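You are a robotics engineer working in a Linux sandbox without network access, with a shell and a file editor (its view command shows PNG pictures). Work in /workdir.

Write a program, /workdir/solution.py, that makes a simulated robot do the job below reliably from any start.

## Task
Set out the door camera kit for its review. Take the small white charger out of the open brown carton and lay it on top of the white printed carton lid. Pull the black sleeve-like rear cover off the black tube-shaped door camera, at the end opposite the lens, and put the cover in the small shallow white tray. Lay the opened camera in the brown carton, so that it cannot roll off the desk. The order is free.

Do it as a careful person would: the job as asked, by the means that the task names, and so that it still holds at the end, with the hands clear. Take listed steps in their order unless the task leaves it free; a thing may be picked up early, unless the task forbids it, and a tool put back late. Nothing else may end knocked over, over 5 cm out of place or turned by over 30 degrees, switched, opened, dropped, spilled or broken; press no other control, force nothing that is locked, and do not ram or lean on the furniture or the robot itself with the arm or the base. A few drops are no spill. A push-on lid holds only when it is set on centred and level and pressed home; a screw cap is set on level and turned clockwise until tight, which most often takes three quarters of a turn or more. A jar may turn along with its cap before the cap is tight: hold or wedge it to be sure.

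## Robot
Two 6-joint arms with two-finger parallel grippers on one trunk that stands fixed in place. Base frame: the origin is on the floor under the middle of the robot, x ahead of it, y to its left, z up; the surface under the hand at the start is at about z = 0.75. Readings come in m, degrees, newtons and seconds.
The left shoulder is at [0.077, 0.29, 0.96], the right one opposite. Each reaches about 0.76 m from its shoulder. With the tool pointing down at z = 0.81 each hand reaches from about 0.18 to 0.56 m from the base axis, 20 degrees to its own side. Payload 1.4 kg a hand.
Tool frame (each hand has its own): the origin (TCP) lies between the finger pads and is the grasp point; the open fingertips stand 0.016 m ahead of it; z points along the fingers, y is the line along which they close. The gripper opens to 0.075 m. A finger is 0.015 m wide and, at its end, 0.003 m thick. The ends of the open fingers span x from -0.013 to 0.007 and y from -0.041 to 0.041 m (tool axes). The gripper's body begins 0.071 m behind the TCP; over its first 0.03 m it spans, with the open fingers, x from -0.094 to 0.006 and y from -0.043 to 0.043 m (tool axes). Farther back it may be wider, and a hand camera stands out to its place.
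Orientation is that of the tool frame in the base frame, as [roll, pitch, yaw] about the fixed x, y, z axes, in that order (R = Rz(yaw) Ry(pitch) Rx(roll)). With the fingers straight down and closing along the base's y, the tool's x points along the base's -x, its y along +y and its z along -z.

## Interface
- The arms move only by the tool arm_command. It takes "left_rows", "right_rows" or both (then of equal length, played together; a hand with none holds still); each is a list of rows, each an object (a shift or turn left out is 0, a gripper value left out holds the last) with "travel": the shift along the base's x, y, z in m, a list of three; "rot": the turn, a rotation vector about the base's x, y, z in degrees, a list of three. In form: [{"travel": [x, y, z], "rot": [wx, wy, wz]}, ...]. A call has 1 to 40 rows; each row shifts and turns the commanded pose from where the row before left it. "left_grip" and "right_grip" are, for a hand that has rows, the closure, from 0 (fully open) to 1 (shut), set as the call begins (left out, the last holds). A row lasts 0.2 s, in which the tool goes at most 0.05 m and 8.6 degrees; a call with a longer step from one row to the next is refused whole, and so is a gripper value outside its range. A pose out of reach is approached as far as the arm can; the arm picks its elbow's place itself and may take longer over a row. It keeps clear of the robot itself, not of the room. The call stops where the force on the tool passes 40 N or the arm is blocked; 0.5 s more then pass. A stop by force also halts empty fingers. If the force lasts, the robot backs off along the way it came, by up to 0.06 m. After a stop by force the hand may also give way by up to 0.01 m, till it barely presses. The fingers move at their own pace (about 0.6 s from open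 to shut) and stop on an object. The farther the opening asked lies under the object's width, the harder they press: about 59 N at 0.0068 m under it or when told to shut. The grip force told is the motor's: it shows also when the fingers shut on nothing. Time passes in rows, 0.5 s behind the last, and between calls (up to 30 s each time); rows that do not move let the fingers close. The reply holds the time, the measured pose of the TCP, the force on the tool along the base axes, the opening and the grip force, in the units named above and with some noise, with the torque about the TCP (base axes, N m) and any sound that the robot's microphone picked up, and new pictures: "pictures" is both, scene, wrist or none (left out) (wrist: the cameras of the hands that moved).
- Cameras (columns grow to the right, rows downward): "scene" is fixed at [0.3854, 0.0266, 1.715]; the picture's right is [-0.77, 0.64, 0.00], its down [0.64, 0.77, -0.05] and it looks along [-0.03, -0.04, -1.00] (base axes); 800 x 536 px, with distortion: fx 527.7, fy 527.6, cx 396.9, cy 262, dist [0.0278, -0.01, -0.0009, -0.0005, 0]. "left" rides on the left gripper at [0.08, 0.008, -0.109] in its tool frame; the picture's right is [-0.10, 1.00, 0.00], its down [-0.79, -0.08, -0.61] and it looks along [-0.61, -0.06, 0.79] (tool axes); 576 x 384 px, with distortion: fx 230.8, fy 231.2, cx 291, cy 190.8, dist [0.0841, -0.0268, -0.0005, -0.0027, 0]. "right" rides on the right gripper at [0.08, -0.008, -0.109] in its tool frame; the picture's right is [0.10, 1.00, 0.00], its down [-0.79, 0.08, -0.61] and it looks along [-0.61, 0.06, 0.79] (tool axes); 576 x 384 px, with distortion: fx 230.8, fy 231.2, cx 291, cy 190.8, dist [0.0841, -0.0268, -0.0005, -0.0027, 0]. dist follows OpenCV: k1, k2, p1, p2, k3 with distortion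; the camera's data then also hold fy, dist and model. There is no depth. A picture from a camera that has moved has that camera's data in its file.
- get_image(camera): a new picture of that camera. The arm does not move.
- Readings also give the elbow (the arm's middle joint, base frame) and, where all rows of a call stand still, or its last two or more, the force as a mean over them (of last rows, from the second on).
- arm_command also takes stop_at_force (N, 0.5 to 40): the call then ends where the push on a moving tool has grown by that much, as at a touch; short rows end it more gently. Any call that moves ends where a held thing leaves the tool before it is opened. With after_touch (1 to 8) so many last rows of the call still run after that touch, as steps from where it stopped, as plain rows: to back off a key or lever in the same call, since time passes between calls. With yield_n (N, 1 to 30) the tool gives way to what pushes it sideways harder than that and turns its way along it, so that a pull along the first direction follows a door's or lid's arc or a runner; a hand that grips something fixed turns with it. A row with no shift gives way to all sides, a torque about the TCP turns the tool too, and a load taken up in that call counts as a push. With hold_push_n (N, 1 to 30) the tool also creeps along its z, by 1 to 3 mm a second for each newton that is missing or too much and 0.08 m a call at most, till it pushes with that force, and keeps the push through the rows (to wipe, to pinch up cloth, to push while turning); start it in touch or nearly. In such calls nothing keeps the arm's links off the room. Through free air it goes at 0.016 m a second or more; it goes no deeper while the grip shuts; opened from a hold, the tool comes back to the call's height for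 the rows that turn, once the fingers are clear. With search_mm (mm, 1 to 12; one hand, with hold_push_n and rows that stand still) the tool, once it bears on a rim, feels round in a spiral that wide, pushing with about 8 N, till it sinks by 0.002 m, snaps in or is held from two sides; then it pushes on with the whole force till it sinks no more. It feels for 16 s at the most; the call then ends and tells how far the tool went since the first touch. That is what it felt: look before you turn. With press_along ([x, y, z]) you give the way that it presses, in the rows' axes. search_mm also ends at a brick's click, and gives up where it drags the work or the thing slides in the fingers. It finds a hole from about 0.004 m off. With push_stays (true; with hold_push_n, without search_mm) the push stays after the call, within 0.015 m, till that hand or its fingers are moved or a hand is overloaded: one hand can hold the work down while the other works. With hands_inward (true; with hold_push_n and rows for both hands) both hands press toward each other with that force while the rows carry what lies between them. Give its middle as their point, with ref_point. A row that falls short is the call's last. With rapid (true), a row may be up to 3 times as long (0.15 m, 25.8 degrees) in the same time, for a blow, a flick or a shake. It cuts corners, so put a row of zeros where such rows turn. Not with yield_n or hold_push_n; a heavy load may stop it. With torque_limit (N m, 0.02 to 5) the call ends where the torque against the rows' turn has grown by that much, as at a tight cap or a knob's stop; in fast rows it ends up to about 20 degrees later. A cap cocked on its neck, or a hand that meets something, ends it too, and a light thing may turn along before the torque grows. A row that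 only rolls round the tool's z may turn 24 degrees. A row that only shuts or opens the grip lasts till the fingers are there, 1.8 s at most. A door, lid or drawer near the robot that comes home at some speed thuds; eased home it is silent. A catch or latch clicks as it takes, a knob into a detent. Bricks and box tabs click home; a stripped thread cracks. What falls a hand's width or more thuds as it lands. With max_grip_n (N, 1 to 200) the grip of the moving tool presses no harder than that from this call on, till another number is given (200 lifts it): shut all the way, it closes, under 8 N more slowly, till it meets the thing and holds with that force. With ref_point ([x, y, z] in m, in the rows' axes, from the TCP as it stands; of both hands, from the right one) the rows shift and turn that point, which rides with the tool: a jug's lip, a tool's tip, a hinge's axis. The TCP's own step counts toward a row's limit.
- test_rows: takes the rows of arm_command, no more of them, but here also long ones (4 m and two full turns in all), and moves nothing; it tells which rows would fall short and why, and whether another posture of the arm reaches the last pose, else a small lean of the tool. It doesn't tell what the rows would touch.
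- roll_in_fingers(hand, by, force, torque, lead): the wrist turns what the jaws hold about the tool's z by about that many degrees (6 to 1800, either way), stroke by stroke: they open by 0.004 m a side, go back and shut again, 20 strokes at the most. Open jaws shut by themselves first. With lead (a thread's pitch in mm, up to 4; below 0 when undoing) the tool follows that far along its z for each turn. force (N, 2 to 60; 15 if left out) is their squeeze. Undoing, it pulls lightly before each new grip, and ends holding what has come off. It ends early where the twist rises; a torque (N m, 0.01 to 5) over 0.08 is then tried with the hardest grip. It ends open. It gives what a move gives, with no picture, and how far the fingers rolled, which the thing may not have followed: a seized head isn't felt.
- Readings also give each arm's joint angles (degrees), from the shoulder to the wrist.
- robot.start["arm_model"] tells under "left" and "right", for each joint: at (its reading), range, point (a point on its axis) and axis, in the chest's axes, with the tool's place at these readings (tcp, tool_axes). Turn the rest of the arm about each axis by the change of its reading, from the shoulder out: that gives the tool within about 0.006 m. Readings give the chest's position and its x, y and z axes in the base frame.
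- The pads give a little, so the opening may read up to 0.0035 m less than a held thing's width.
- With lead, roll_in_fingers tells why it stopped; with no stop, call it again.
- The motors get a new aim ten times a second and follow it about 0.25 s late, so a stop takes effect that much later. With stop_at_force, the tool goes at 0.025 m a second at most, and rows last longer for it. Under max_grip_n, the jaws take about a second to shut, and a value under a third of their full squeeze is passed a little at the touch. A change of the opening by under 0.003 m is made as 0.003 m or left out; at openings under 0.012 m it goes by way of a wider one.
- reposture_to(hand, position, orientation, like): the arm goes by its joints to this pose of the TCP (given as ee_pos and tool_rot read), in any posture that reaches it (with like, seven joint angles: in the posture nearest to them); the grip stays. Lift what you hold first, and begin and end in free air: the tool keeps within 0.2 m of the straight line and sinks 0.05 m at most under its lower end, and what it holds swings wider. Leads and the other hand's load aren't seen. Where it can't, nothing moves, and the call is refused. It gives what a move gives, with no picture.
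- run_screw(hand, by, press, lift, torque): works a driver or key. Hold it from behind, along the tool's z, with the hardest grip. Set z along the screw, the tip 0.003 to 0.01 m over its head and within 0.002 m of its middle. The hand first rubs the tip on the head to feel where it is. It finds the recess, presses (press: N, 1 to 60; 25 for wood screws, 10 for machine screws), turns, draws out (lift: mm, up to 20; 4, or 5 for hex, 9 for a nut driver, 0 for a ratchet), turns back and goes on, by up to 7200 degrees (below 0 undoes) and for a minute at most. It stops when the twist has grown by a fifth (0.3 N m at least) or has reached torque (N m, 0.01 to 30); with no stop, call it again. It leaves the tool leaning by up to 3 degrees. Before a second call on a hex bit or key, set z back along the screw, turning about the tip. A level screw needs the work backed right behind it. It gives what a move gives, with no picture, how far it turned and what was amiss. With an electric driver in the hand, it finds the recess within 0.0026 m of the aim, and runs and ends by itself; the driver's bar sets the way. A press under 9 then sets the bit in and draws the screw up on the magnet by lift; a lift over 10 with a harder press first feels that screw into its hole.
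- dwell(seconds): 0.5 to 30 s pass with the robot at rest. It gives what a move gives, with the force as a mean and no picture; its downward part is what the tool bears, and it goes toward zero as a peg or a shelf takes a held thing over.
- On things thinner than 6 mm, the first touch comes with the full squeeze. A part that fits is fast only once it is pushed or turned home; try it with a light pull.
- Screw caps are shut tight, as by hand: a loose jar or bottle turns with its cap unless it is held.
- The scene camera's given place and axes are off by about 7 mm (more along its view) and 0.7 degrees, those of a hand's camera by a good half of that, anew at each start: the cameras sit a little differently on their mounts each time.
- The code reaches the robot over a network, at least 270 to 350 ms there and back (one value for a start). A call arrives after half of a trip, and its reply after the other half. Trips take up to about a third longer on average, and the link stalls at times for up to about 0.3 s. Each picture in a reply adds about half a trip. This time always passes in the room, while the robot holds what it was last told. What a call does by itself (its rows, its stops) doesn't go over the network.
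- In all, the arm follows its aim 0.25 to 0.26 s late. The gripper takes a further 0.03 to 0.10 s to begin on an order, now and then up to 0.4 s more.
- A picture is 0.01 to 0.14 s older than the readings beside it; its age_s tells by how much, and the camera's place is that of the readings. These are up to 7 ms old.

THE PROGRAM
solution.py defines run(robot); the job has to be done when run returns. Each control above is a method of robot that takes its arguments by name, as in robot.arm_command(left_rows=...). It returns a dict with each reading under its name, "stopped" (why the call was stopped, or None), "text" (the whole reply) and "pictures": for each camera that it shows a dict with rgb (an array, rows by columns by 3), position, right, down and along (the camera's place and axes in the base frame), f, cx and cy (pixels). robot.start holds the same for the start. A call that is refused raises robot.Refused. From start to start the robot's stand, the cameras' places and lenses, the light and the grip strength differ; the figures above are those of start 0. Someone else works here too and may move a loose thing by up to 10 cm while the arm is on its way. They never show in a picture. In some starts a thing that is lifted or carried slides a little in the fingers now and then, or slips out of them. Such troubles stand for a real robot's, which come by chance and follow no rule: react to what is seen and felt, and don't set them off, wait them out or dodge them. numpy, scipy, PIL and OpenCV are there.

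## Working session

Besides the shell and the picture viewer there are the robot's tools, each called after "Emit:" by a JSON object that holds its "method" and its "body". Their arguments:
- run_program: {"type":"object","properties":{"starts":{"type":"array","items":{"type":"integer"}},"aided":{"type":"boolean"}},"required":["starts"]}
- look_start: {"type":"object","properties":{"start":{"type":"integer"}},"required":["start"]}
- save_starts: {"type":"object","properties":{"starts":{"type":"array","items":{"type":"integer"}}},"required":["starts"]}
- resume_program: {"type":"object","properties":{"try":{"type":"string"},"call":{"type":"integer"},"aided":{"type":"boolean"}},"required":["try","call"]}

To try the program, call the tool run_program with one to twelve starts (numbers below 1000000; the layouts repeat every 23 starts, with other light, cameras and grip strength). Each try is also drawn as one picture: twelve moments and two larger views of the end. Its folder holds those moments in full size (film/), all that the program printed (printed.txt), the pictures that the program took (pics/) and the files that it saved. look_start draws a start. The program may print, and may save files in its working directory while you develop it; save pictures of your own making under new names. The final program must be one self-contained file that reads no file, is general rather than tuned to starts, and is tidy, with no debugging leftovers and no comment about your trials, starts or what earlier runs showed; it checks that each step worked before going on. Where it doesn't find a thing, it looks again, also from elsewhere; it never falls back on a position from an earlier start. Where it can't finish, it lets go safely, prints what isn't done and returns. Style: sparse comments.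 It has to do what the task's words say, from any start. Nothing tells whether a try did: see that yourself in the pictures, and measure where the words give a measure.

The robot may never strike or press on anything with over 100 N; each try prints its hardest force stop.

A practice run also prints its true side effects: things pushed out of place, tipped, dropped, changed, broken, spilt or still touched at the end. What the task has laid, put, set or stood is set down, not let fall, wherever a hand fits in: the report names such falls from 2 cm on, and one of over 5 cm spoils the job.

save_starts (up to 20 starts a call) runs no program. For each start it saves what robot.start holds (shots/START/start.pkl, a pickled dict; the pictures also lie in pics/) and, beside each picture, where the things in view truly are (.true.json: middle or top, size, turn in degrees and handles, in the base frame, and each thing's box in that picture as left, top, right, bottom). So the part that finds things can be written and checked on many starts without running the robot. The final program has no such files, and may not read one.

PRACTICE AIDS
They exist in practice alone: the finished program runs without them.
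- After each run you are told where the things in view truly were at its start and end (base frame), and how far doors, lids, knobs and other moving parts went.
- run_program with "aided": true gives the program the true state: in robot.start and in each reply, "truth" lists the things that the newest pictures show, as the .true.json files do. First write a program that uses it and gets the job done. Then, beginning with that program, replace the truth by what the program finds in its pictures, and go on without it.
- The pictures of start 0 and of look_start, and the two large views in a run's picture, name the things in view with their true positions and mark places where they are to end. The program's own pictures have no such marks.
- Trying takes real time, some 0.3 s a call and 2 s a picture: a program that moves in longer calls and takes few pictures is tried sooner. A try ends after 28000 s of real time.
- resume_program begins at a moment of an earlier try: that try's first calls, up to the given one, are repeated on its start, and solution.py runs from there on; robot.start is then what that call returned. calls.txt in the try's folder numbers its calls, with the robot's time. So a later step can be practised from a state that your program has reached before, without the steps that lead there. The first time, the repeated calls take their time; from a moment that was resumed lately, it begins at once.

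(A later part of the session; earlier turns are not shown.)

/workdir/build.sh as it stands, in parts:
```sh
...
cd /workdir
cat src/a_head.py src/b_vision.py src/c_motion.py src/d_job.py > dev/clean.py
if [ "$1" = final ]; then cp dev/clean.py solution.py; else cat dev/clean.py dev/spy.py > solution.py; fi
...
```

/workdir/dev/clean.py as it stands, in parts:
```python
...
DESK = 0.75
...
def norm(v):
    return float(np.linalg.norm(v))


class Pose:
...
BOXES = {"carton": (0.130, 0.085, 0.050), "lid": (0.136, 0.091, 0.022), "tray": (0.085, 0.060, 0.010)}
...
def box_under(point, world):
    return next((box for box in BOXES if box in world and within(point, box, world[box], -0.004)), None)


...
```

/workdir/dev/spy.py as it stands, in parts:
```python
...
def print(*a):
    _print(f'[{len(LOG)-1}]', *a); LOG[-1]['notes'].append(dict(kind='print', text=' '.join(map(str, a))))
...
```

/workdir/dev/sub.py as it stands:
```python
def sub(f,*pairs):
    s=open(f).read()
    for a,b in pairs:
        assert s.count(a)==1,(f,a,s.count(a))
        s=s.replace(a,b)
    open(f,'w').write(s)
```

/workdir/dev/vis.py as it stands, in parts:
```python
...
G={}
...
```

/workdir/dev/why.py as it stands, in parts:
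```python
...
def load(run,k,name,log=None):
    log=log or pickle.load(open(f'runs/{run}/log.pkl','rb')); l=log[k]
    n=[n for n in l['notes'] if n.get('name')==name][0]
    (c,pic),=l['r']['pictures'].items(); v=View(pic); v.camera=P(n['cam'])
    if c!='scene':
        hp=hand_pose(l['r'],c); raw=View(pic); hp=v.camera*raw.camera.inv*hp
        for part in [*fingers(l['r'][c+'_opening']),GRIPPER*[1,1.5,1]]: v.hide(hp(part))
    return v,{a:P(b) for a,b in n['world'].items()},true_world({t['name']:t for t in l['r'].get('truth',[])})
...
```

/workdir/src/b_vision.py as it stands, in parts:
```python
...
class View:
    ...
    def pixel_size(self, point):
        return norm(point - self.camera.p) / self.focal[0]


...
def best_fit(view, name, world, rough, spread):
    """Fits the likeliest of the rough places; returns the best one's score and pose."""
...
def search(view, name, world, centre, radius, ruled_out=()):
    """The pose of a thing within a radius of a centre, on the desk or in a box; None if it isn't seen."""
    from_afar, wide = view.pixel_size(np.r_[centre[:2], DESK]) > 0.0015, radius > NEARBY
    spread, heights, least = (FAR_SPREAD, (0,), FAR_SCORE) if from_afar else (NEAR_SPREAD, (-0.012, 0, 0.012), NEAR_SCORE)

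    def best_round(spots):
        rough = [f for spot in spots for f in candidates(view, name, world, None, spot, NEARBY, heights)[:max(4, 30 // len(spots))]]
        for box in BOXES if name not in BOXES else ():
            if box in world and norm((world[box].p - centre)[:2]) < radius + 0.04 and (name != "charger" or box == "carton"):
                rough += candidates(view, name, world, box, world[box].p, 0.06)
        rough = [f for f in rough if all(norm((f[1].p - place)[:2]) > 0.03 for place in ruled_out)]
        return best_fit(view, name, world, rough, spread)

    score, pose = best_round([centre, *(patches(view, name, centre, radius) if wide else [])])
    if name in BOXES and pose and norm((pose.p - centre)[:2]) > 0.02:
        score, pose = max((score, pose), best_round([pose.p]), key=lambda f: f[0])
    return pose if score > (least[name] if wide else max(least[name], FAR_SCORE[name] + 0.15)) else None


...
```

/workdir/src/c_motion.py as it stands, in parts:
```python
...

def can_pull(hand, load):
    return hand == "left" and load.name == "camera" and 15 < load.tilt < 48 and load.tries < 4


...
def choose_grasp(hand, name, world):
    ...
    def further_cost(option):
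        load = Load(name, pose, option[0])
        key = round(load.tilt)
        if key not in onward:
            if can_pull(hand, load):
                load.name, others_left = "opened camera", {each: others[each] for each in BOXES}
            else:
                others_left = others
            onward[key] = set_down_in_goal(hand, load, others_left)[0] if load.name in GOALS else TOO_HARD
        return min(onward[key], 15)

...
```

```bash
cd /workdir && cat > /tmp/e.py <<'EOF'
import sys; sys.path.insert(0,'dev')
from sub import sub
sub('src/b_vision.py',
('view.pixel_size(np.r_[centre[:2], DESK]) > 0.0015, radius','view.camera.p[2] > DESK + 0.5, radius'))
sub('src/c_motion.py',
('''def can_pull(hand, load):
    return hand == "left" and load.name == "camera" and 15 < load.tilt < 48 and load.tries < 4
''','''def can_pull(hand, load, margin=0):
    """Whether the camera is held so that both hands stay clear of the desk while the cover is pulled."""
    return hand == "left" and load.name == "camera" and 15 + margin < load.tilt < 48 - margin and load.tries < 4
'''),
('if can_pull(hand, load):\n                load.name','if can_pull(hand, load, 4):\n                load.name'))
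EOF
python3 /tmp/e.py; ./build.sh; cat dev/tsurvey.py | head -40; ls shots | wc -l; cat > /tmp/s.py <<'EOF'
import sys; sys.path.insert(0,'dev')
from vis import *
import pickle,glob,multiprocessing as mp
def P(t): return None if t is None else Pose(*t)
cases=[]
for run in sorted(glob.glob('runs/01[3-9]*')+glob.glob('runs/02*')):
    try: log=pickle.load(open(run+'/log.pkl','rb'))
    except Exception: continue
    v=View(log[0]['r']['pictures']['scene'])
    if v.pixel_size(np.array([.5,0,DESK]))<.00155:
        sv=[l for l in log if l['call']=='get_image']
        cases+=[(run[5:],sv[0]['r']['pictures']['scene'],['charger','camera']),(run[5:],sv[-1]['r']['pictures']['scene'],['opened camera','cover'])]
def one(c):
    v=View(c[1]); w={}; s=c[0]; rec=[]
    def f(*a): r=best_fit(*a); rec.append(r[0]); return r
    G['best_fit']=f
    for n in [*BOXES,*c[2]]:
        p=search(v,n,w,np.array([.5,0,DESK]),.45); s+=f' {n[:4]} {rec[-1]:.2f}'
        if p: w[n]=p; s+=str(box_under(p.p,w))[:3] if n not in BOXES else ''
    return s
with mp.Pool(2) as p: print('\n'.join(p.map(one,cases)))
EOF
export OMP_NUM_THREADS=1; python3 /tmp/s.py
```

```text
1273 solution.py
"""tsurvey.py GLOB... : blind search in every logged scene picture against the logged truth"""
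from vis import *
import vis,sys,glob,pickle,time
from multiprocessing import Pool
bf=G['best_fit']; last=[0]
def b2(*a):
    r=bf(*a); last[0]=r[0]; return r
G['best_fit']=b2
def one(run):
    try: log=pickle.load(open(run+'/log.pkl','rb'))
    except Exception: return ''
    if not isinstance(log[0],dict): return ''
    out=[]; opened=False
    for k,l in enumerate(log):
        r=l['r']; opened|='pop' in (r.get('heard') or '')
        if l['call']!='get_image' or 'truth' not in r: continue
        T={t['name']:t for t in r['truth']}; w=true_world(T)
        if 'door camera' in T: w['camera']=w['opened camera']=Pose(T['door camera']['centre'])
        v=View(r['pictures']['scene']); world={}; s=''
        for n in [*BOXES,'charger',*(['opened camera','cover'] if opened else ['camera'])]:
            taken=[] if n in BOXES else [p.p for o,p in world.items() if o not in BOXES]
            p=search(v,n,world,np.array([.5,0,.75]),.45,taken)
            if p: world[n]=p
            e=norm((p.p-w[n].p)[:2]) if p and n in w else None
            s+=f" |{n[:4]} {last[0]:.2f}"+(' none' if not p else ' ?' if e is None else f' BAD{e*1000:.0f}' if e>0.033 else '')
        out.append(f'{run[5:]} {k}{s}')
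    return '\n'.join(out)
if __name__=='__main__':
    with Pool(2) as P:
        for o in P.imap(one,sorted(sum([glob.glob('runs/'+g) for g in sys.argv[1:]],[]))):
            if o: print(o,flush=True)
40
013_start15 cart 0.72 lid 0.96 tray 0.88 char 0.97car came 0.76Non
013_start15 cart 0.78 lid 0.95 tray 0.81 open 0.74car cove 0.70car
015_start15 cart 0.77 lid 0.96 tray 0.89 char 0.57 came 0.77Non
015_start15 cart 0.77 lid 0.95 tray 0.79 open 0.72car cove 0.76tra
016_start15 cart 0.77 lid 0.96 tray 0.89 char 0.57 came 0.77Non
016_start15 cart 0.77 lid 0.95 tray 0.81 open 0.71car cove 0.69tra
017_start23 cart 0.79 lid 0.91 tray 0.93 char 0.96car came 0.75Non
017_start23 cart 0.82 lid 0.91 tray 0.77 open 0.71car cove 0.76tra
017_start26 cart 0.83 lid 0.91 tray 0.94 char 0.95car came 0.80Non
017_start26 cart 0.86 lid 0.91 tray 0.84 open 0.72car cove 0.72tra
019_start32 cart 0.84 lid 0.96 tray 0.86 char 0.97car came 0.83Non
019_start32 cart 0.88 lid 0.95 tray 0.76 open 0.78car cove 0.72tra
019_start33 cart 0.71 lid 0.88 tray 0.94 char 0.98car came 0.80Non
019_start33 cart 0.79 lid 0.89 tray 0.84 open 0.78car cove 0.78tra
021_start38 cart 0.72 lid 0.95 tray 0.92 char 0.93car came 0.79Non
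021_start38 cart 0.75 lid 0.94 tray 0.78 open 0.74car cove 0.69tra
022_start40 cart 0.71 lid 0.95 tray 0.89 char 0.95car came 0.79Non
022_start40 cart 0.74 lid 0.95 tray 0.76 open 0.71car cove 0.75tra
022_start43 cart 0.68 lid 0.94 tray 0.92 char 0.98car came 0.74Non
022_start43 cart 0.74 lid 0.94 tray 0.86 open 0.77car cove 0.89tra
023_start45 cart 0.82 lid 0.93 tray 0.94 char 0.96car came 0.82Non
023_start45 cart 0.84 lid 0.93 tray 0.80 open 0.71car cove 0.75tra
023_start49 cart 0.83 lid 0.95 tray 0.92 char 0.95car came 0.82Non
023_start49 cart 0.86 lid 0.95 tray 0.78 open 0.70car cove 0.70tra
024_start56 cart 0.73 lid 0.94 tray 0.89 char 0.97car came 0.82Non
024_start56 cart 0.79 lid 0.93 tray 0.79 open 0.74car cove 0.77tra
024_start59 cart 0.69 lid 0.94 tray 0.92 char 0.91car came 0.77Non
024_start59 cart 0.64 lid 0.94 tray 0.83 open 0.71car cove 0.86tra
```

```bash
cd /workdir && cat > dev/movers.py <<'EOF'
from vis import *
import pickle,sys,glob
n=0
for run in sorted(sum([glob.glob('runs/'+g) for g in sys.argv[1:]],[])):
    try: log=pickle.load(open(run+'/log.pkl','rb'))
    except Exception: continue
    n+=1; last={}; touched=set()
    for k,l in enumerate(log):
        if l['tag'].startswith('pick:charger/sink'): touched|={'usb charger'}
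        if l['tag'].startswith('pick:camera/sink'): touched|={'door camera','rear cover','fisheye lens','focus ring','camera antenna'}
        for t in l['r'].get('truth',[]):
            c=np.array(t['centre'])
            if t['name'] in last and t['name'] not in touched and norm(c-last[t['name']])>.012: print(run,k,l['tag'],t['name'],np.round(c-last[t['name']],3))
            last[t['name']]=c
print(n)
EOF
python3 dev/movers.py '01[2-7]*' '02[1-9]*'
```

```text
runs/012_start14 15 put_down:charger/line_up/confirm/inspect:lid/travel usb charger [-0.248 -0.222  0.106]
runs/012_start14 17 put_down:charger/line_up/travel usb charger [-0.004  0.006 -0.037]
runs/012_start14 20 put_down:charger/lay/settle usb charger [-0.001  0.    -0.031]
runs/012_start14 21 put_down:charger/lay/settle usb charger [ 0.     0.001 -0.014]
runs/012_start14 39 pull_cover/take_cover/travel door camera [-0.016 -0.112  0.086]
runs/012_start14 39 pull_cover/take_cover/travel focus ring [ 0.015 -0.058  0.081]
runs/012_start14 39 pull_cover/take_cover/travel camera antenna [ 0.029 -0.084  0.087]
runs/012_start14 39 pull_cover/take_cover/travel fisheye lens [ 0.024 -0.042  0.08 ]
runs/012_start14 39 pull_cover/take_cover/travel rear cover [-0.04  -0.152  0.09 ]
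runs/012_start14 49 pull_cover/shift rear cover [-0.018 -0.074  0.014]
runs/012_start14 50 put_down:opened camera/line_up/confirm/inspect:carton/stand_by rear cover [-0.032 -0.086 -0.011]
runs/012_start14 51 put_down:opened camera/line_up/confirm/inspect:carton/travel door camera [0.098 0.243 0.044]
runs/012_start14 51 put_down:opened camera/line_up/confirm/inspect:carton/travel focus ring [0.067 0.192 0.057]
runs/012_start14 51 put_down:opened camera/line_up/confirm/inspect:carton/travel camera antenna [0.056 0.211 0.05 ]
runs/012_start14 51 put_down:opened camera/line_up/confirm/inspect:carton/travel fisheye lens [0.057 0.176 0.062]
runs/012_start14 53 put_down:opened camera/line_up/travel door camera [ 0.004  0.004 -0.069]
runs/012_start14 53 put_down:opened camera/line_up/travel focus ring [ 0.005  0.001 -0.075]
runs/012_start14 53 put_down:opened camera/line_up/travel camera antenna [ 0.007  0.004 -0.073]
runs/012_start14 53 put_down:opened camera/line_up/travel fisheye lens [ 0.006  0.    -0.077]
runs/012_start14 57 put_down:opened camera/lay/settle door camera [ 0.005 -0.003 -0.022]
runs/012_start14 57 put_down:opened camera/lay/settle focus ring [ 0.005 -0.003 -0.022]
runs/012_start14 57 put_down:opened camera/lay/settle camera antenna [ 0.006 -0.003 -0.022]
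runs/012_start14 57 put_down:opened camera/lay/settle fisheye lens [ 0.005 -0.003 -0.022]
runs/012_start14 58 put_down:opened camera/lay/settle door camera [-0.002  0.001 -0.02 ]
runs/012_start14 58 put_down:opened camera/lay/settle focus ring [-0.002  0.001 -0.019]
runs/012_start14 58 put_down:opened camera/lay/settle camera antenna [-0.002  0.001 -0.02 ]
runs/012_start14 58 put_down:opened camera/lay/settle fisheye lens [-0.002  0.    -0.02 ]
runs/012_start14 59 put_down:opened camera/lay/settle door camera [ 0.     0.    -0.012]
runs/012_start14 59 put_down:opened camera/lay/settle focus ring [-0.001  0.    -0.013]
runs/012_start14 59 put_down:opened camera/lay/settle camera antenna [-0.001  0.    -0.012]
runs/012_start14 59 put_down:opened camera/lay/settle fisheye lens [-0.001  0.    -0.012]
runs/012_start14 65 put_down:cover/line_up/confirm/inspect:tray/travel rear cover [0.165 0.149 0.04 ]
runs/012_start14 67 put_down:cover/line_up/travel rear cover [ 0.015  0.027 -0.058]
runs/012_start14 68 put_down:cover/line_up/settle rear cover [-0.005 -0.003 -0.013]
runs/012_start14 71 put_down:cover/lay/settle rear cover [ 0.004 -0.001 -0.025]
runs/012_start14 72 put_down:cover/lay/settle rear cover [-0.002  0.    -0.019]
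runs/012_start14 73 put_down:cover/lay/settle rear cover [ 0.    -0.001 -0.012]
runs/012_start14 75 put_down:cover/lay/release rear cover [-0.01  -0.005 -0.007]
runs/012_start15 14 pick:charger/grip usb charger [ 0.047 -0.001 -0.012]
runs/012_start15 14 pick:charger/grip camera carton [0.028 0.022 0.004]
runs/012_start15 30 put_down:charger/line_up/confirm/inspect:lid/travel usb charger [-0.286 -0.224  0.118]
runs/012_start15 32 put_down:charger/line_up/travel usb charger [-0.008  0.019 -0.045]
runs/012_start15 36 put_down:charger/lay/settle usb charger [ 0.006 -0.005 -0.027]
runs/012_start15 37 put_down:charger/lay/settle usb charger [-0.006  0.004 -0.022]
runs/012_start15 57 pull_cover/take_cover/travel door camera [-0.047 -0.144  0.083]
runs/012_start15 57 pull_cover/take_cover/travel focus ring [-0.017 -0.09   0.078]
runs/012_start15 57 pull_cover/take_cover/travel camera antenna [-0.007 -0.114  0.083]
runs/012_start15 57 pull_cover/take_cover/travel fisheye lens [-0.008 -0.074  0.077]
runs/012_start15 57 pull_cover/take_cover/travel rear cover [-0.071 -0.185  0.086]
runs/012_start15 67 pull_cover/shift rear cover [-0.017 -0.076  0.017]
runs/012_start15 68 put_down:opened camera/line_up/confirm/inspect:carton/stand_by rear cover [-0.033 -0.087 -0.009]
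runs/012_start15 69 put_down:opened camera/line_up/confirm/inspect:carton/travel door camera [0.127 0.254 0.045]
runs/012_start15 69 put_down:opened camera/line_up/confirm/inspect:carton/travel focus ring [0.117 0.253 0.06 ]
runs/012_start15 69 put_down:opened camera/line_up/confirm/inspect:carton/travel camera antenna [0.117 0.263 0.055]
runs/012_start15 69 put_down:opened camera/line_up/confirm/inspect:carton/travel fisheye lens [0.114 0.253 0.065]
runs/012_start15 71 put_down:opened camera/line_up/travel door camera [ 0.016  0.005 -0.084]
runs/012_start15 71 put_down:opened camera/line_up/travel focus ring [ 0.016  0.006 -0.088]
runs/012_start15 71 put_down:opened camera/line_up/travel camera antenna [ 0.016  0.004 -0.088]
runs/012_start15 71 put_down:opened camera/line_up/travel fisheye lens [ 0.016  0.007 -0.088]
runs/012_start15 74 put_down:opened camera/lay/settle door camera [0.002 0.003 0.012]
runs/012_start15 74 put_down:opened camera/lay/settle camera antenna [0.002 0.003 0.012]
runs/012_start15 75 put_down:opened camera/lay/settle door camera [ 0.     0.001 -0.019]
runs/012_start15 75 put_down:opened camera/lay/settle focus ring [ 0.001  0.001 -0.019]
runs/012_start15 75 put_down:opened camera/lay/settle camera antenna [ 0.     0.001 -0.019]
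runs/012_start15 75 put_down:opened camera/lay/settle fisheye lens [ 0.     0.001 -0.019]
runs/012_start15 76 put_down:opened camera/lay/settle door camera [-0.001  0.    -0.027]
runs/012_start15 76 put_down:opened camera/lay/settle focus ring [-0.001  0.    -0.027]
runs/012_start15 76 put_down:opened camera/lay/settle camera antenna [-0.001  0.    -0.027]
runs/012_start15 76 put_down:opened camera/lay/settle fisheye lens [-0.001  0.    -0.027]
runs/012_start15 77 put_down:opened camera/lay/settle door camera [-0.001  0.001 -0.012]
runs/012_start15 77 put_down:opened camera/lay/settle focus ring [-0.001  0.001 -0.012]
runs/012_start15 77 put_down:opened camera/lay/settle camera antenna [-0.001  0.001 -0.012]
runs/012_start15 77 put_down:opened camera/lay/settle fisheye lens [-0.001  0.001 -0.012]
runs/012_start15 78 put_down:opened camera/lay/release fisheye lens [-0.005  0.006 -0.011]
runs/012_start15 82 put_down:cover/line_up/confirm/inspect:tray/travel rear cover [0.19  0.165 0.033]
runs/012_start15 84 put_down:cover/line_up/travel rear cover [ 0.03   0.039 -0.055]
runs/012_start15 88 put_down:cover/lay/settle rear cover [-0.001  0.    -0.028]
runs/012_start15 89 put_down:cover/lay/settle rear cover [ 0.006  0.002 -0.013]
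runs/012_start15 90 put_down:cover/lay/settle rear cover [-0.003 -0.002 -0.012]
runs/012_start16 14 put_down:charger/line_up/confirm/inspect:lid/travel usb charger [-0.262 -0.21   0.103]
runs/012_start16 16 put_down:charger/line_up/travel usb charger [ 0.017 -0.004 -0.033]
runs/012_start16 20 put_down:charger/lay/settle usb charger [ 0.007 -0.005 -0.024]
runs/012_start16 21 put_down:charger/lay/settle usb charger [-0.004  0.003 -0.02 ]
runs/012_start16 38 pull_cover/take_cover/travel door camera [-0.013 -0.104  0.085]
runs/012_start16 38 pull_cover/take_cover/travel focus ring [ 0.016 -0.051  0.082]
runs/012_start16 38 pull_cover/take_cover/travel camera antenna [ 0.029 -0.076  0.084]
runs/012_start16 38 pull_cover/take_cover/travel fisheye lens [ 0.026 -0.034  0.082]
runs/012_start16 38 pull_cover/take_cover/travel rear cover [-0.035 -0.145  0.087]
runs/012_start16 48 pull_cover/shift rear cover [-0.018 -0.078  0.012]
runs/012_start16 49 put_down:opened camera/line_up/confirm/inspect:carton/stand_by rear cover [-0.033 -0.09   0.002]
runs/012_start16 50 put_down:opened camera/line_up/confirm/inspect:carton/travel door camera [0.083 0.245 0.041]
runs/012_start16 50 put_down:opened camera/line_up/confirm/inspect:carton/travel focus ring [0.055 0.193 0.055]
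runs/012_start16 50 put_down:opened camera/line_up/confirm/inspect:carton/travel camera antenna [0.042 0.213 0.049]
runs/012_start16 50 put_down:opened camera/line_up/confirm/inspect:carton/travel fisheye lens [0.045 0.177 0.06 ]
runs/012_start16 52 put_down:opened camera/line_up/travel door camera [ 0.021 -0.004 -0.062]
runs/012_start16 52 put_down:opened camera/line_up/travel focus ring [ 0.021 -0.005 -0.067]
runs/012_start16 52 put_down:opened camera/line_up/travel camera antenna [ 0.022 -0.002 -0.066]
runs/012_start16 52 put_down:opened camera/line_up/travel fisheye lens [ 0.021 -0.005 -0.069]
runs/012_start16 56 put_down:opened camera/lay/settle door camera [ 0.005 -0.001 -0.024]
runs/012_start16 56 put_down:opened camera/lay/settle focus ring [ 0.005 -0.002 -0.024]
runs/012_start16 56 put_down:opened camera/lay/settle camera antenna [ 0.005 -0.001 -0.024]
runs/012_start16 56 put_down:opened camera/lay/settle fisheye lens [ 0.005 -0.002 -0.024]
runs/012_start16 57 put_down:opened camera/lay/settle door camera [-0.003  0.    -0.02 ]
runs/012_start16 57 put_down:opened camera/lay/settle focus ring [-0.004  0.001 -0.02 ]
runs/012_start16 57 put_down:opened camera/lay/settle camera antenna [-0.004  0.    -0.02 ]
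runs/012_start16 57 put_down:opened camera/lay/settle fisheye lens [-0.004  0.001 -0.02 ]
runs/012_start16 61 put_down:opened camera/confirm/inspect:opened camera/travel door camera [ 0.012 -0.014  0.   ]
runs/012_start16 61 put_down:opened camera/confirm/inspect:opened camera/travel camera antenna [ 0.008 -0.009  0.014]
runs/012_start16 61 put_down:opened camera/confirm/inspect:opened camera/travel focus ring [ 0.009 -0.011  0.   ]
runs/012_start16 61 put_down:opened camera/confirm/inspect:opened camera/travel fisheye lens [ 0.009 -0.011 -0.001]
runs/012_start16 64 put_down:cover/line_up/confirm/inspect:tray/travel rear cover [0.148 0.175 0.042]
runs/012_start16 66 put_down:cover/line_up/travel rear cover [ 0.035  0.    -0.059]
runs/012_start16 67 put_down:cover/line_up/settle rear cover [-0.004  0.    -0.016]
runs/012_start16 70 put_down:cover/lay/settle rear cover [ 0.004  0.004 -0.023]
runs/012_start16 71 put_down:cover/lay/settle rear cover [-0.002 -0.001 -0.018]
runs/012_start16 72 put_down:cover/lay/settle rear cover [ 0.     0.    -0.014]
runs/012_start16 74 put_down:cover/lay/release rear cover [-0.008 -0.011 -0.007]
runs/012_start3 13 put_down:charger/line_up/confirm/inspect:lid/travel usb charger [-0.241 -0.19   0.102]
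runs/012_start3 15 put_down:charger/line_up/travel usb charger [-0.013 -0.023 -0.05 ]
runs/012_start3 19 put_down:charger/lay/settle usb charger [ 0.004 -0.002 -0.027]
runs/012_start3 20 put_down:charger/lay/settle usb charger [-0.002  0.002 -0.019]
runs/012_start3 39 pull_cover/take_cover/travel door camera [-0.008 -0.031  0.068]
runs/012_start3 39 pull_cover/take_cover/travel focus ring [0.021 0.022 0.066]
runs/012_start3 39 pull_cover/take_cover/travel camera antenna [ 0.035 -0.002  0.07 ]
runs/012_start3 39 pull_cover/take_cover/travel fisheye lens [0.03  0.039 0.066]
runs/012_start3 39 pull_cover/take_cover/travel rear cover [-0.031 -0.072  0.07 ]
runs/012_start3 50 pull_cover/shift rear cover [-0.019 -0.071  0.02 ]
runs/012_start3 51 put_down:opened camera/line_up/confirm/inspect:carton/stand_by rear cover [-0.036 -0.096 -0.015]
runs/012_start3 52 put_down:opened camera/line_up/confirm/inspect:carton/travel door camera [0.077 0.173 0.052]
runs/012_start3 52 put_down:opened camera/line_up/confirm/inspect:carton/travel focus ring [0.048 0.121 0.065]
runs/012_start3 52 put_down:opened camera/line_up/confirm/inspect:carton/travel camera antenna [0.038 0.139 0.06 ]
runs/012_start3 52 put_down:opened camera/line_up/confirm/inspect:carton/travel fisheye lens [0.039 0.104 0.069]
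runs/012_start3 54 put_down:opened camera/line_up/travel door camera [ 0.017 -0.001 -0.068]
runs/012_start3 54 put_down:opened camera/line_up/travel focus ring [ 0.016 -0.003 -0.076]
runs/012_start3 54 put_down:opened camera/line_up/travel camera antenna [ 0.017  0.    -0.074]
runs/012_start3 54 put_down:opened camera/line_up/travel fisheye lens [ 0.016 -0.003 -0.078]
runs/012_start3 58 put_down:opened camera/lay/settle door camera [ 0.004 -0.006 -0.019]
runs/012_start3 58 put_down:opened camera/lay/settle focus ring [ 0.003 -0.005 -0.02 ]
runs/012_start3 58 put_down:opened camera/lay/settle camera antenna [ 0.004 -0.006 -0.02 ]
runs/012_start3 58 put_down:opened camera/lay/settle fisheye lens [ 0.003 -0.006 -0.02 ]
runs/012_start3 59 put_down:opened camera/lay/settle door camera [-0.004  0.002 -0.029]
runs/012_start3 59 put_down:opened camera/lay/settle focus ring [-0.004  0.002 -0.028]
runs/012_start3 59 put_down:opened camera/lay/settle camera antenna [-0.005  0.002 -0.029]
runs/012_start3 59 put_down:opened camera/lay/settle fisheye lens [-0.004  0.002 -0.029]
runs/012_start3 63 put_down:opened camera/confirm/inspect:opened camera/travel door camera [ 0.007 -0.012 -0.001]
runs/012_start3 63 put_down:opened camera/confirm/inspect:opened camera/travel camera antenna [ 0.004 -0.008  0.013]
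runs/012_start3 63 put_down:opened camera/confirm/inspect:opened camera/travel focus ring [ 0.006 -0.01  -0.003]
runs/012_start3 63 put_down:opened camera/confirm/inspect:opened camera/travel fisheye lens [ 0.006 -0.01  -0.004]
runs/012_start3 66 put_down:cover/line_up/confirm/inspect:tray/travel rear cover [0.14  0.081 0.022]
runs/012_start3 67 put_down:cover/line_up/confirm/inspect:tray/view rear cover [0.01  0.003 0.016]
runs/012_start3 68 put_down:cover/line_up/travel rear cover [ 0.068  0.034 -0.041]
runs/012_start3 69 put_down:cover/line_up/settle rear cover [-0.017 -0.004 -0.014]
runs/012_start3 72 put_down:cover/lay/settle rear cover [ 0.004  0.001 -0.013]
runs/012_start3 73 put_down:cover/lay/settle rear cover [-0.007 -0.001 -0.032]
runs/013_start15 14 put_down:charger/line_up/confirm/inspect:lid/travel usb charger [-0.242 -0.231  0.103]
runs/013_start15 16 put_down:charger/line_up/travel usb charger [-0.015  0.006 -0.04 ]
runs/013_start15 19 put_down:charger/lay/settle usb charger [ 0.004 -0.003 -0.026]
runs/013_start15 20 put_down:charger/lay/settle usb charger [-0.002  0.002 -0.018]
runs/013_start15 21 put_down:charger/lay/settle usb charger [ 0.     0.    -0.013]
runs/013_start15 40 pull_cover/take_cover/travel door camera [-0.02   0.008  0.   ]
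runs/013_start15 40 pull_cover/take_cover/travel focus ring [-0.018  0.005  0.001]
runs/013_start15 40 pull_cover/take_cover/travel fisheye lens [-0.017  0.005  0.001]
runs/013_start15 40 pull_cover/take_cover/travel rear cover [-0.022  0.009  0.   ]
runs/013_start15 40 pull_cover/take_cover/travel camera antenna [-0.018  0.004 -0.002]
< truncated lines 165-275 >
...139]
runs/013_start18 65 put_down:cover/line_up/confirm/inspect:tray/travel rear cover [0.158 0.161 0.037]
runs/013_start18 67 put_down:cover/line_up/travel rear cover [ 0.033  0.028 -0.056]
runs/013_start18 68 put_down:cover/line_up/settle rear cover [-0.005 -0.002 -0.012]
runs/013_start18 71 put_down:cover/lay/settle rear cover [ 0.003  0.001 -0.025]
runs/013_start18 72 put_down:cover/lay/settle rear cover [ 0.003  0.    -0.015]
runs/013_start18 73 put_down:cover/lay/settle rear cover [-0.004 -0.002 -0.015]
runs/013_start18 76 put_down:cover/confirm/inspect:cover/travel rear cover [-0.012  0.013  0.   ]
runs/013_start20 13 put_down:charger/line_up/confirm/inspect:lid/travel usb charger [-0.247 -0.221  0.1  ]
runs/013_start20 15 put_down:charger/line_up/travel usb charger [-0.011  0.003 -0.032]
runs/013_start20 19 put_down:charger/lay/settle usb charger [ 0.001 -0.002 -0.025]
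runs/013_start20 20 put_down:charger/lay/settle usb charger [-0.005  0.    -0.019]
runs/013_start20 21 put_down:charger/lay/settle usb charger [ 0.     0.001 -0.013]
runs/013_start20 40 pull_cover/take_cover/travel door camera [-0.051 -0.143  0.089]
runs/013_start20 40 pull_cover/take_cover/travel focus ring [-0.022 -0.089  0.086]
runs/013_start20 40 pull_cover/take_cover/travel camera antenna [-0.01  -0.114  0.088]
runs/013_start20 40 pull_cover/take_cover/travel fisheye lens [-0.013 -0.072  0.086]
runs/013_start20 40 pull_cover/take_cover/travel rear cover [-0.073 -0.184  0.092]
runs/013_start20 50 pull_cover/shift rear cover [-0.018 -0.078  0.013]
runs/013_start20 51 put_down:opened camera/line_up/confirm/inspect:carton/stand_by rear cover [-0.032 -0.085 -0.004]
runs/013_start20 52 put_down:opened camera/line_up/confirm/inspect:carton/travel door camera [0.122 0.269 0.037]
runs/013_start20 52 put_down:opened camera/line_up/confirm/inspect:carton/travel focus ring [0.094 0.217 0.048]
runs/013_start20 52 put_down:opened camera/line_up/confirm/inspect:carton/travel camera antenna [0.082 0.236 0.041]
runs/013_start20 52 put_down:opened camera/line_up/confirm/inspect:carton/travel fisheye lens [0.085 0.2   0.051]
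runs/013_start20 54 put_down:opened camera/line_up/travel door camera [ 0.016  0.013 -0.064]
runs/013_start20 54 put_down:opened camera/line_up/travel focus ring [ 0.016  0.012 -0.067]
runs/013_start20 54 put_down:opened camera/line_up/travel camera antenna [ 0.016  0.013 -0.065]
runs/013_start20 54 put_down:opened camera/line_up/travel fisheye lens [ 0.016  0.011 -0.067]
runs/013_start20 58 put_down:opened camera/lay/settle door camera [ 0.002 -0.001 -0.019]
runs/013_start20 58 put_down:opened camera/lay/settle focus ring [ 0.003 -0.001 -0.019]
runs/013_start20 58 put_down:opened camera/lay/settle camera antenna [ 0.003 -0.002 -0.019]
runs/013_start20 58 put_down:opened camera/lay/settle fisheye lens [ 0.003 -0.002 -0.019]
runs/013_start20 59 put_down:opened camera/lay/settle door camera [-0.001  0.001 -0.016]
runs/013_start20 59 put_down:opened camera/lay/settle focus ring [-0.002  0.    -0.016]
runs/013_start20 59 put_down:opened camera/lay/settle camera antenna [-0.001  0.001 -0.017]
runs/013_start20 59 put_down:opened camera/lay/settle fisheye lens [-0.002  0.001 -0.017]
runs/013_start20 60 put_down:opened camera/lay/settle door camera [ 0.001 -0.001 -0.014]
runs/013_start20 60 put_down:opened camera/lay/settle focus ring [ 0.001  0.    -0.014]
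runs/013_start20 60 put_down:opened camera/lay/settle camera antenna [ 0.    -0.001 -0.013]
runs/013_start20 60 put_down:opened camera/lay/settle fisheye lens [ 0.001 -0.001 -0.013]
runs/013_start20 66 put_down:cover/line_up/confirm/inspect:tray/travel rear cover [0.189 0.195 0.045]
runs/013_start20 68 put_down:cover/line_up/travel rear cover [ 0.037  0.029 -0.067]
runs/013_start20 72 put_down:cover/lay/settle rear cover [ 0.    -0.001 -0.029]
runs/013_start20 73 put_down:cover/lay/settle rear cover [-0.001 -0.001 -0.018]
runs/013_start20 76 put_down:cover/lay/release rear cover [-0.004 -0.011 -0.007]
runs/013_start21 13 put_down:charger/line_up/confirm/inspect:lid/travel usb charger [-0.238 -0.213  0.091]
runs/013_start21 15 put_down:charger/line_up/travel usb charger [-0.018 -0.016 -0.037]
runs/013_start21 17 put_down:charger/lay/settle usb charger [ 0.002 -0.001 -0.028]
runs/013_start21 18 put_down:charger/lay/settle usb charger [-0.003  0.002 -0.016]
runs/013_start21 35 pull_cover/take_cover/travel door camera [-0.041 -0.138  0.075]
runs/013_start21 35 pull_cover/take_cover/travel focus ring [-0.012 -0.084  0.073]
runs/013_start21 35 pull_cover/take_cover/travel camera antenna [ 0.    -0.107  0.076]
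runs/013_start21 35 pull_cover/take_cover/travel fisheye lens [-0.003 -0.067  0.072]
runs/013_start21 35 pull_cover/take_cover/travel rear cover [-0.065 -0.179  0.076]
runs/013_start21 45 pull_cover/shift rear cover [-0.019 -0.075  0.014]
runs/013_start21 46 put_down:opened camera/line_up/confirm/inspect:carton/stand_by rear cover [-0.037 -0.094  0.005]
runs/013_start21 47 put_down:opened camera/line_up/confirm/inspect:carton/travel door camera [0.109 0.263 0.054]
runs/013_start21 47 put_down:opened camera/line_up/confirm/inspect:carton/travel focus ring [0.079 0.211 0.068]
runs/013_start21 47 put_down:opened camera/line_up/confirm/inspect:carton/travel camera antenna [0.066 0.23  0.061]
runs/013_start21 47 put_down:opened camera/line_up/confirm/inspect:carton/travel fisheye lens [0.069 0.195 0.072]
runs/013_start21 49 put_down:opened camera/line_up/travel door camera [ 0.02   0.01  -0.061]
runs/013_start21 49 put_down:opened camera/line_up/travel focus ring [ 0.02   0.008 -0.066]
runs/013_start21 49 put_down:opened camera/line_up/travel camera antenna [ 0.021  0.011 -0.065]
runs/013_start21 49 put_down:opened camera/line_up/travel fisheye lens [ 0.02   0.007 -0.068]
runs/013_start21 53 put_down:opened camera/lay/settle door camera [-0.002 -0.001 -0.033]
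runs/013_start21 53 put_down:opened camera/lay/settle focus ring [-0.002 -0.001 -0.032]
runs/013_start21 53 put_down:opened camera/lay/settle camera antenna [-0.002 -0.002 -0.032]
runs/013_start21 53 put_down:opened camera/lay/settle fisheye lens [-0.001 -0.001 -0.032]
runs/013_start21 54 put_down:opened camera/lay/settle door camera [-0.003  0.001 -0.018]
runs/013_start21 54 put_down:opened camera/lay/settle focus ring [-0.002  0.    -0.018]
runs/013_start21 54 put_down:opened camera/lay/settle camera antenna [-0.002  0.001 -0.018]
runs/013_start21 54 put_down:opened camera/lay/settle fisheye lens [-0.003  0.    -0.018]
runs/013_start21 56 put_down:opened camera/lay/release focus ring [ 0.002 -0.008 -0.01 ]
runs/013_start21 56 put_down:opened camera/lay/release fisheye lens [ 0.002 -0.008 -0.012]
runs/013_start21 60 put_down:cover/line_up/confirm/inspect:tray/travel rear cover [0.193 0.172 0.039]
runs/013_start21 62 put_down:cover/line_up/travel rear cover [ 0.032  0.046 -0.058]
runs/013_start21 66 put_down:cover/lay/settle rear cover [ 0.002  0.002 -0.022]
runs/013_start21 67 put_down:cover/lay/settle rear cover [-0.001 -0.001 -0.02 ]
runs/013_start21 68 put_down:cover/lay/settle rear cover [-0.001  0.    -0.014]
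runs/013_start22 13 put_down:charger/line_up/confirm/inspect:lid/travel usb charger [-0.252 -0.217  0.101]
runs/013_start22 15 put_down:charger/line_up/travel usb charger [-0.006 -0.005 -0.039]
runs/013_start22 18 put_down:charger/lay/settle usb charger [ 0.007 -0.006 -0.026]
runs/013_start22 19 put_down:charger/lay/settle usb charger [-0.002  0.003 -0.015]
runs/013_start22 20 put_down:charger/lay/settle usb charger [-0.001  0.001 -0.014]
runs/013_start22 39 pull_cover/take_cover/travel door camera [-0.046 -0.136  0.075]
runs/013_start22 39 pull_cover/take_cover/travel focus ring [-0.016 -0.082  0.073]
runs/013_start22 39 pull_cover/take_cover/travel camera antenna [-0.005 -0.107  0.076]
runs/013_start22 39 pull_cover/take_cover/travel fisheye lens [-0.006 -0.067  0.072]
runs/013_start22 39 pull_cover/take_cover/travel rear cover [-0.07  -0.177  0.077]
runs/013_start22 50 pull_cover/shift rear cover [-0.017 -0.075  0.016]
runs/013_start22 51 put_down:opened camera/line_up/confirm/inspect:carton/stand_by rear cover [-0.034 -0.091  0.001]
runs/013_start22 52 put_down:opened camera/line_up/confirm/inspect:carton/travel door camera [0.11  0.262 0.047]
runs/013_start22 52 put_down:opened camera/line_up/confirm/inspect:carton/travel focus ring [0.079 0.212 0.059]
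runs/013_start22 52 put_down:opened camera/line_up/confirm/inspect:carton/travel camera antenna [0.066 0.232 0.053]
runs/013_start22 52 put_down:opened camera/line_up/confirm/inspect:carton/travel fisheye lens [0.069 0.195 0.063]
runs/013_start22 54 put_down:opened camera/line_up/travel door camera [ 0.023  0.015 -0.066]
runs/013_start22 54 put_down:opened camera/line_up/travel camera antenna [ 0.024  0.015 -0.069]
runs/013_start22 54 put_down:opened camera/line_up/travel fisheye lens [ 0.024  0.013 -0.072]
runs/013_start22 57 put_down:opened camera/lay/settle door camera [ 0.011 -0.005  0.007]
runs/013_start22 57 put_down:opened camera/lay/settle camera antenna [ 0.011 -0.005  0.007]
runs/013_start22 57 put_down:opened camera/lay/settle fisheye lens [ 0.01  -0.005  0.007]
runs/013_start22 58 put_down:opened camera/lay/settle door camera [-0.005  0.002 -0.037]
runs/013_start22 58 put_down:opened camera/lay/settle camera antenna [-0.005  0.002 -0.037]
runs/013_start22 58 put_down:opened camera/lay/settle fisheye lens [-0.005  0.002 -0.037]
runs/013_start22 60 put_down:opened camera/lay/settle door camera [ 0.002  0.    -0.014]
runs/013_start22 60 put_down:opened camera/lay/settle camera antenna [ 0.002 -0.001 -0.014]
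runs/013_start22 60 put_down:opened camera/lay/settle fisheye lens [ 0.001 -0.001 -0.014]
runs/013_start22 65 put_down:opened camera/confirm/inspect:opened camera/view focus ring [ 0.027  0.001 -0.134]
runs/013_start22 67 put_down:cover/line_up/confirm/inspect:tray/travel rear cover [0.184 0.169 0.036]
runs/013_start22 69 put_down:cover/line_up/travel rear cover [ 0.038  0.041 -0.057]
runs/013_start22 70 put_down:cover/line_up/settle rear cover [-0.004  0.003 -0.012]
runs/013_start22 73 put_down:cover/lay/settle rear cover [ 0.003  0.001 -0.021]
runs/013_start22 74 put_down:cover/lay/settle rear cover [-0.003 -0.002 -0.02 ]
runs/013_start22 75 put_down:cover/lay/settle rear cover [ 0.     0.    -0.014]
runs/015_start15 12 pull_cover/take_cover/travel door camera [ 0.005 -0.032 -0.001]
runs/015_start15 12 pull_cover/take_cover/travel camera antenna [ 0.005 -0.034  0.026]
runs/015_start15 12 pull_cover/take_cover/travel focus ring [ 0.003 -0.03  -0.004]
runs/015_start15 12 pull_cover/take_cover/travel rear cover [ 0.006 -0.034  0.001]
runs/015_start15 12 pull_cover/take_cover/travel fisheye lens [ 0.003 -0.029 -0.004]
runs/015_start15 13 survey/stand_by door camera [-0.018  0.028  0.   ]
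runs/015_start15 13 survey/stand_by rear cover [-0.019  0.03   0.   ]
runs/015_start15 13 survey/stand_by camera antenna [-0.021  0.033 -0.024]
runs/015_start15 15 pick:camera/plan_grasp/confirm/inspect:camera/travel focus ring [-0.016  0.025  0.   ]
runs/015_start15 15 pick:camera/plan_grasp/confirm/inspect:camera/travel fisheye lens [-0.016  0.024  0.   ]
runs/015_start15 25 pull_cover/take_cover/travel door camera [-0.011 -0.007  0.   ]
runs/015_start15 25 pull_cover/take_cover/travel focus ring [-0.011 -0.007 -0.002]
runs/015_start15 25 pull_cover/take_cover/travel rear cover [-0.011 -0.007  0.002]
runs/015_start15 25 pull_cover/take_cover/travel fisheye lens [-0.011 -0.007 -0.003]
runs/015_start15 25 pull_cover/take_cover/travel camera antenna [-0.013 -0.003  0.003]
runs/015_start15 38 pull_cover/take_cover/travel door camera [-0.031 -0.021 -0.001]
runs/015_start15 38 pull_cover/take_cover/travel rear cover [-0.03  -0.022  0.001]
runs/015_start15 38 pull_cover/take_cover/travel focus ring [-0.032 -0.019 -0.004]
runs/015_start15 38 pull_cover/take_cover/travel camera antenna [-0.034 -0.013  0.007]
runs/015_start15 38 pull_cover/take_cover/travel fisheye lens [-0.032 -0.017 -0.004]
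runs/015_start15 101 pull_cover/take_cover/travel door camera [ 0.122 -0.163  0.08 ]
runs/015_start15 101 pull_cover/take_cover/travel focus ring [ 0.155 -0.113  0.077]
runs/015_start15 101 pull_cover/take_cover/travel camera antenna [ 0.164 -0.137  0.08 ]
runs/015_start15 101 pull_cover/take_cover/travel fisheye lens [ 0.165 -0.097  0.076]
runs/015_start15 101 pull_cover/take_cover/travel rear cover [ 0.097 -0.202  0.082]
runs/015_start15 111 pull_cover/shift rear cover [-0.017 -0.076  0.017]
runs/015_start15 112 put_down:opened camera/line_up/confirm/inspect:carton/stand_by rear cover [-0.036 -0.085 -0.009]
runs/015_start15 113 put_down:opened camera/line_up/confirm/inspect:carton/travel door camera [0.124 0.281 0.045]
runs/015_start15 113 put_down:opened camera/line_up/confirm/inspect:carton/travel focus ring [0.095 0.231 0.062]
runs/015_start15 113 put_down:opened camera/line_up/confirm/inspect:carton/travel camera antenna [0.081 0.248 0.054]
runs/015_start15 113 put_down:opened camera/line_up/confirm/inspect:carton/travel fisheye lens [0.086 0.215 0.067]
runs/015_start15 115 put_down:opened camera/line_up/travel door camera [ 0.009  0.004 -0.064]
runs/015_start15 115 put_down:opened camera/line_up/travel focus ring [ 0.009  0.    -0.072]
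runs/015_start15 115 put_down:opened camera/line_up/travel camera antenna [ 0.01   0.005 -0.07 ]
runs/015_start15 115 put_down:opened camera/line_up/travel fisheye lens [ 0.009 -0.001 -0.075]
runs/015_start15 119 put_down:opened camera/lay/settle door camera [ 0.002 -0.001 -0.022]
runs/015_start15 119 put_down:opened camera/lay/settle focus ring [ 0.002  0.    -0.022]
runs/015_start15 119 put_down:opened camera/lay/settle camera antenna [ 0.002 -0.001 -0.022]
runs/015_start15 119 put_down:opened camera/lay/settle fisheye lens [ 0.002 -0.001 -0.022]
runs/015_start15 120 put_down:opened camera/lay/settle door camera [-0.001  0.001 -0.02 ]
runs/015_start15 120 put_down:opened camera/lay/settle focus ring [-0.001  0.    -0.021]
runs/015_start15 120 put_down:opened camera/lay/settle camera antenna [-0.002  0.001 -0.02 ]
runs/015_start15 120 put_down:opened camera/lay/settle fisheye lens [-0.001  0.001 -0.02 ]
runs/015_start15 127 put_down:cover/line_up/confirm/inspect:tray/travel rear cover [0.188 0.165 0.036]
runs/015_start15 129 put_down:cover/line_up/travel rear cover [ 0.035  0.043 -0.061]
runs/015_start15 132 put_down:cover/lay/settle rear cover [0.005 0.011 0.008]
runs/015_start15 133 put_down:cover/lay/settle rear cover [ 0.001  0.    -0.032]
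runs/015_start15 134 put_down:cover/lay/settle rear cover [ 0.001  0.001 -0.013]
runs/015_start15 135 put_down:cover/lay/settle rear cover [-0.002 -0.002 -0.016]
runs/022_start42 99 put_down:cover/line_up/confirm/inspect:tray/travel parts tray [0.001 0.02  0.   ]
runs/023_start47 113 pick:cover/grip parts tray [ 0.01  -0.009  0.   ]
42
```

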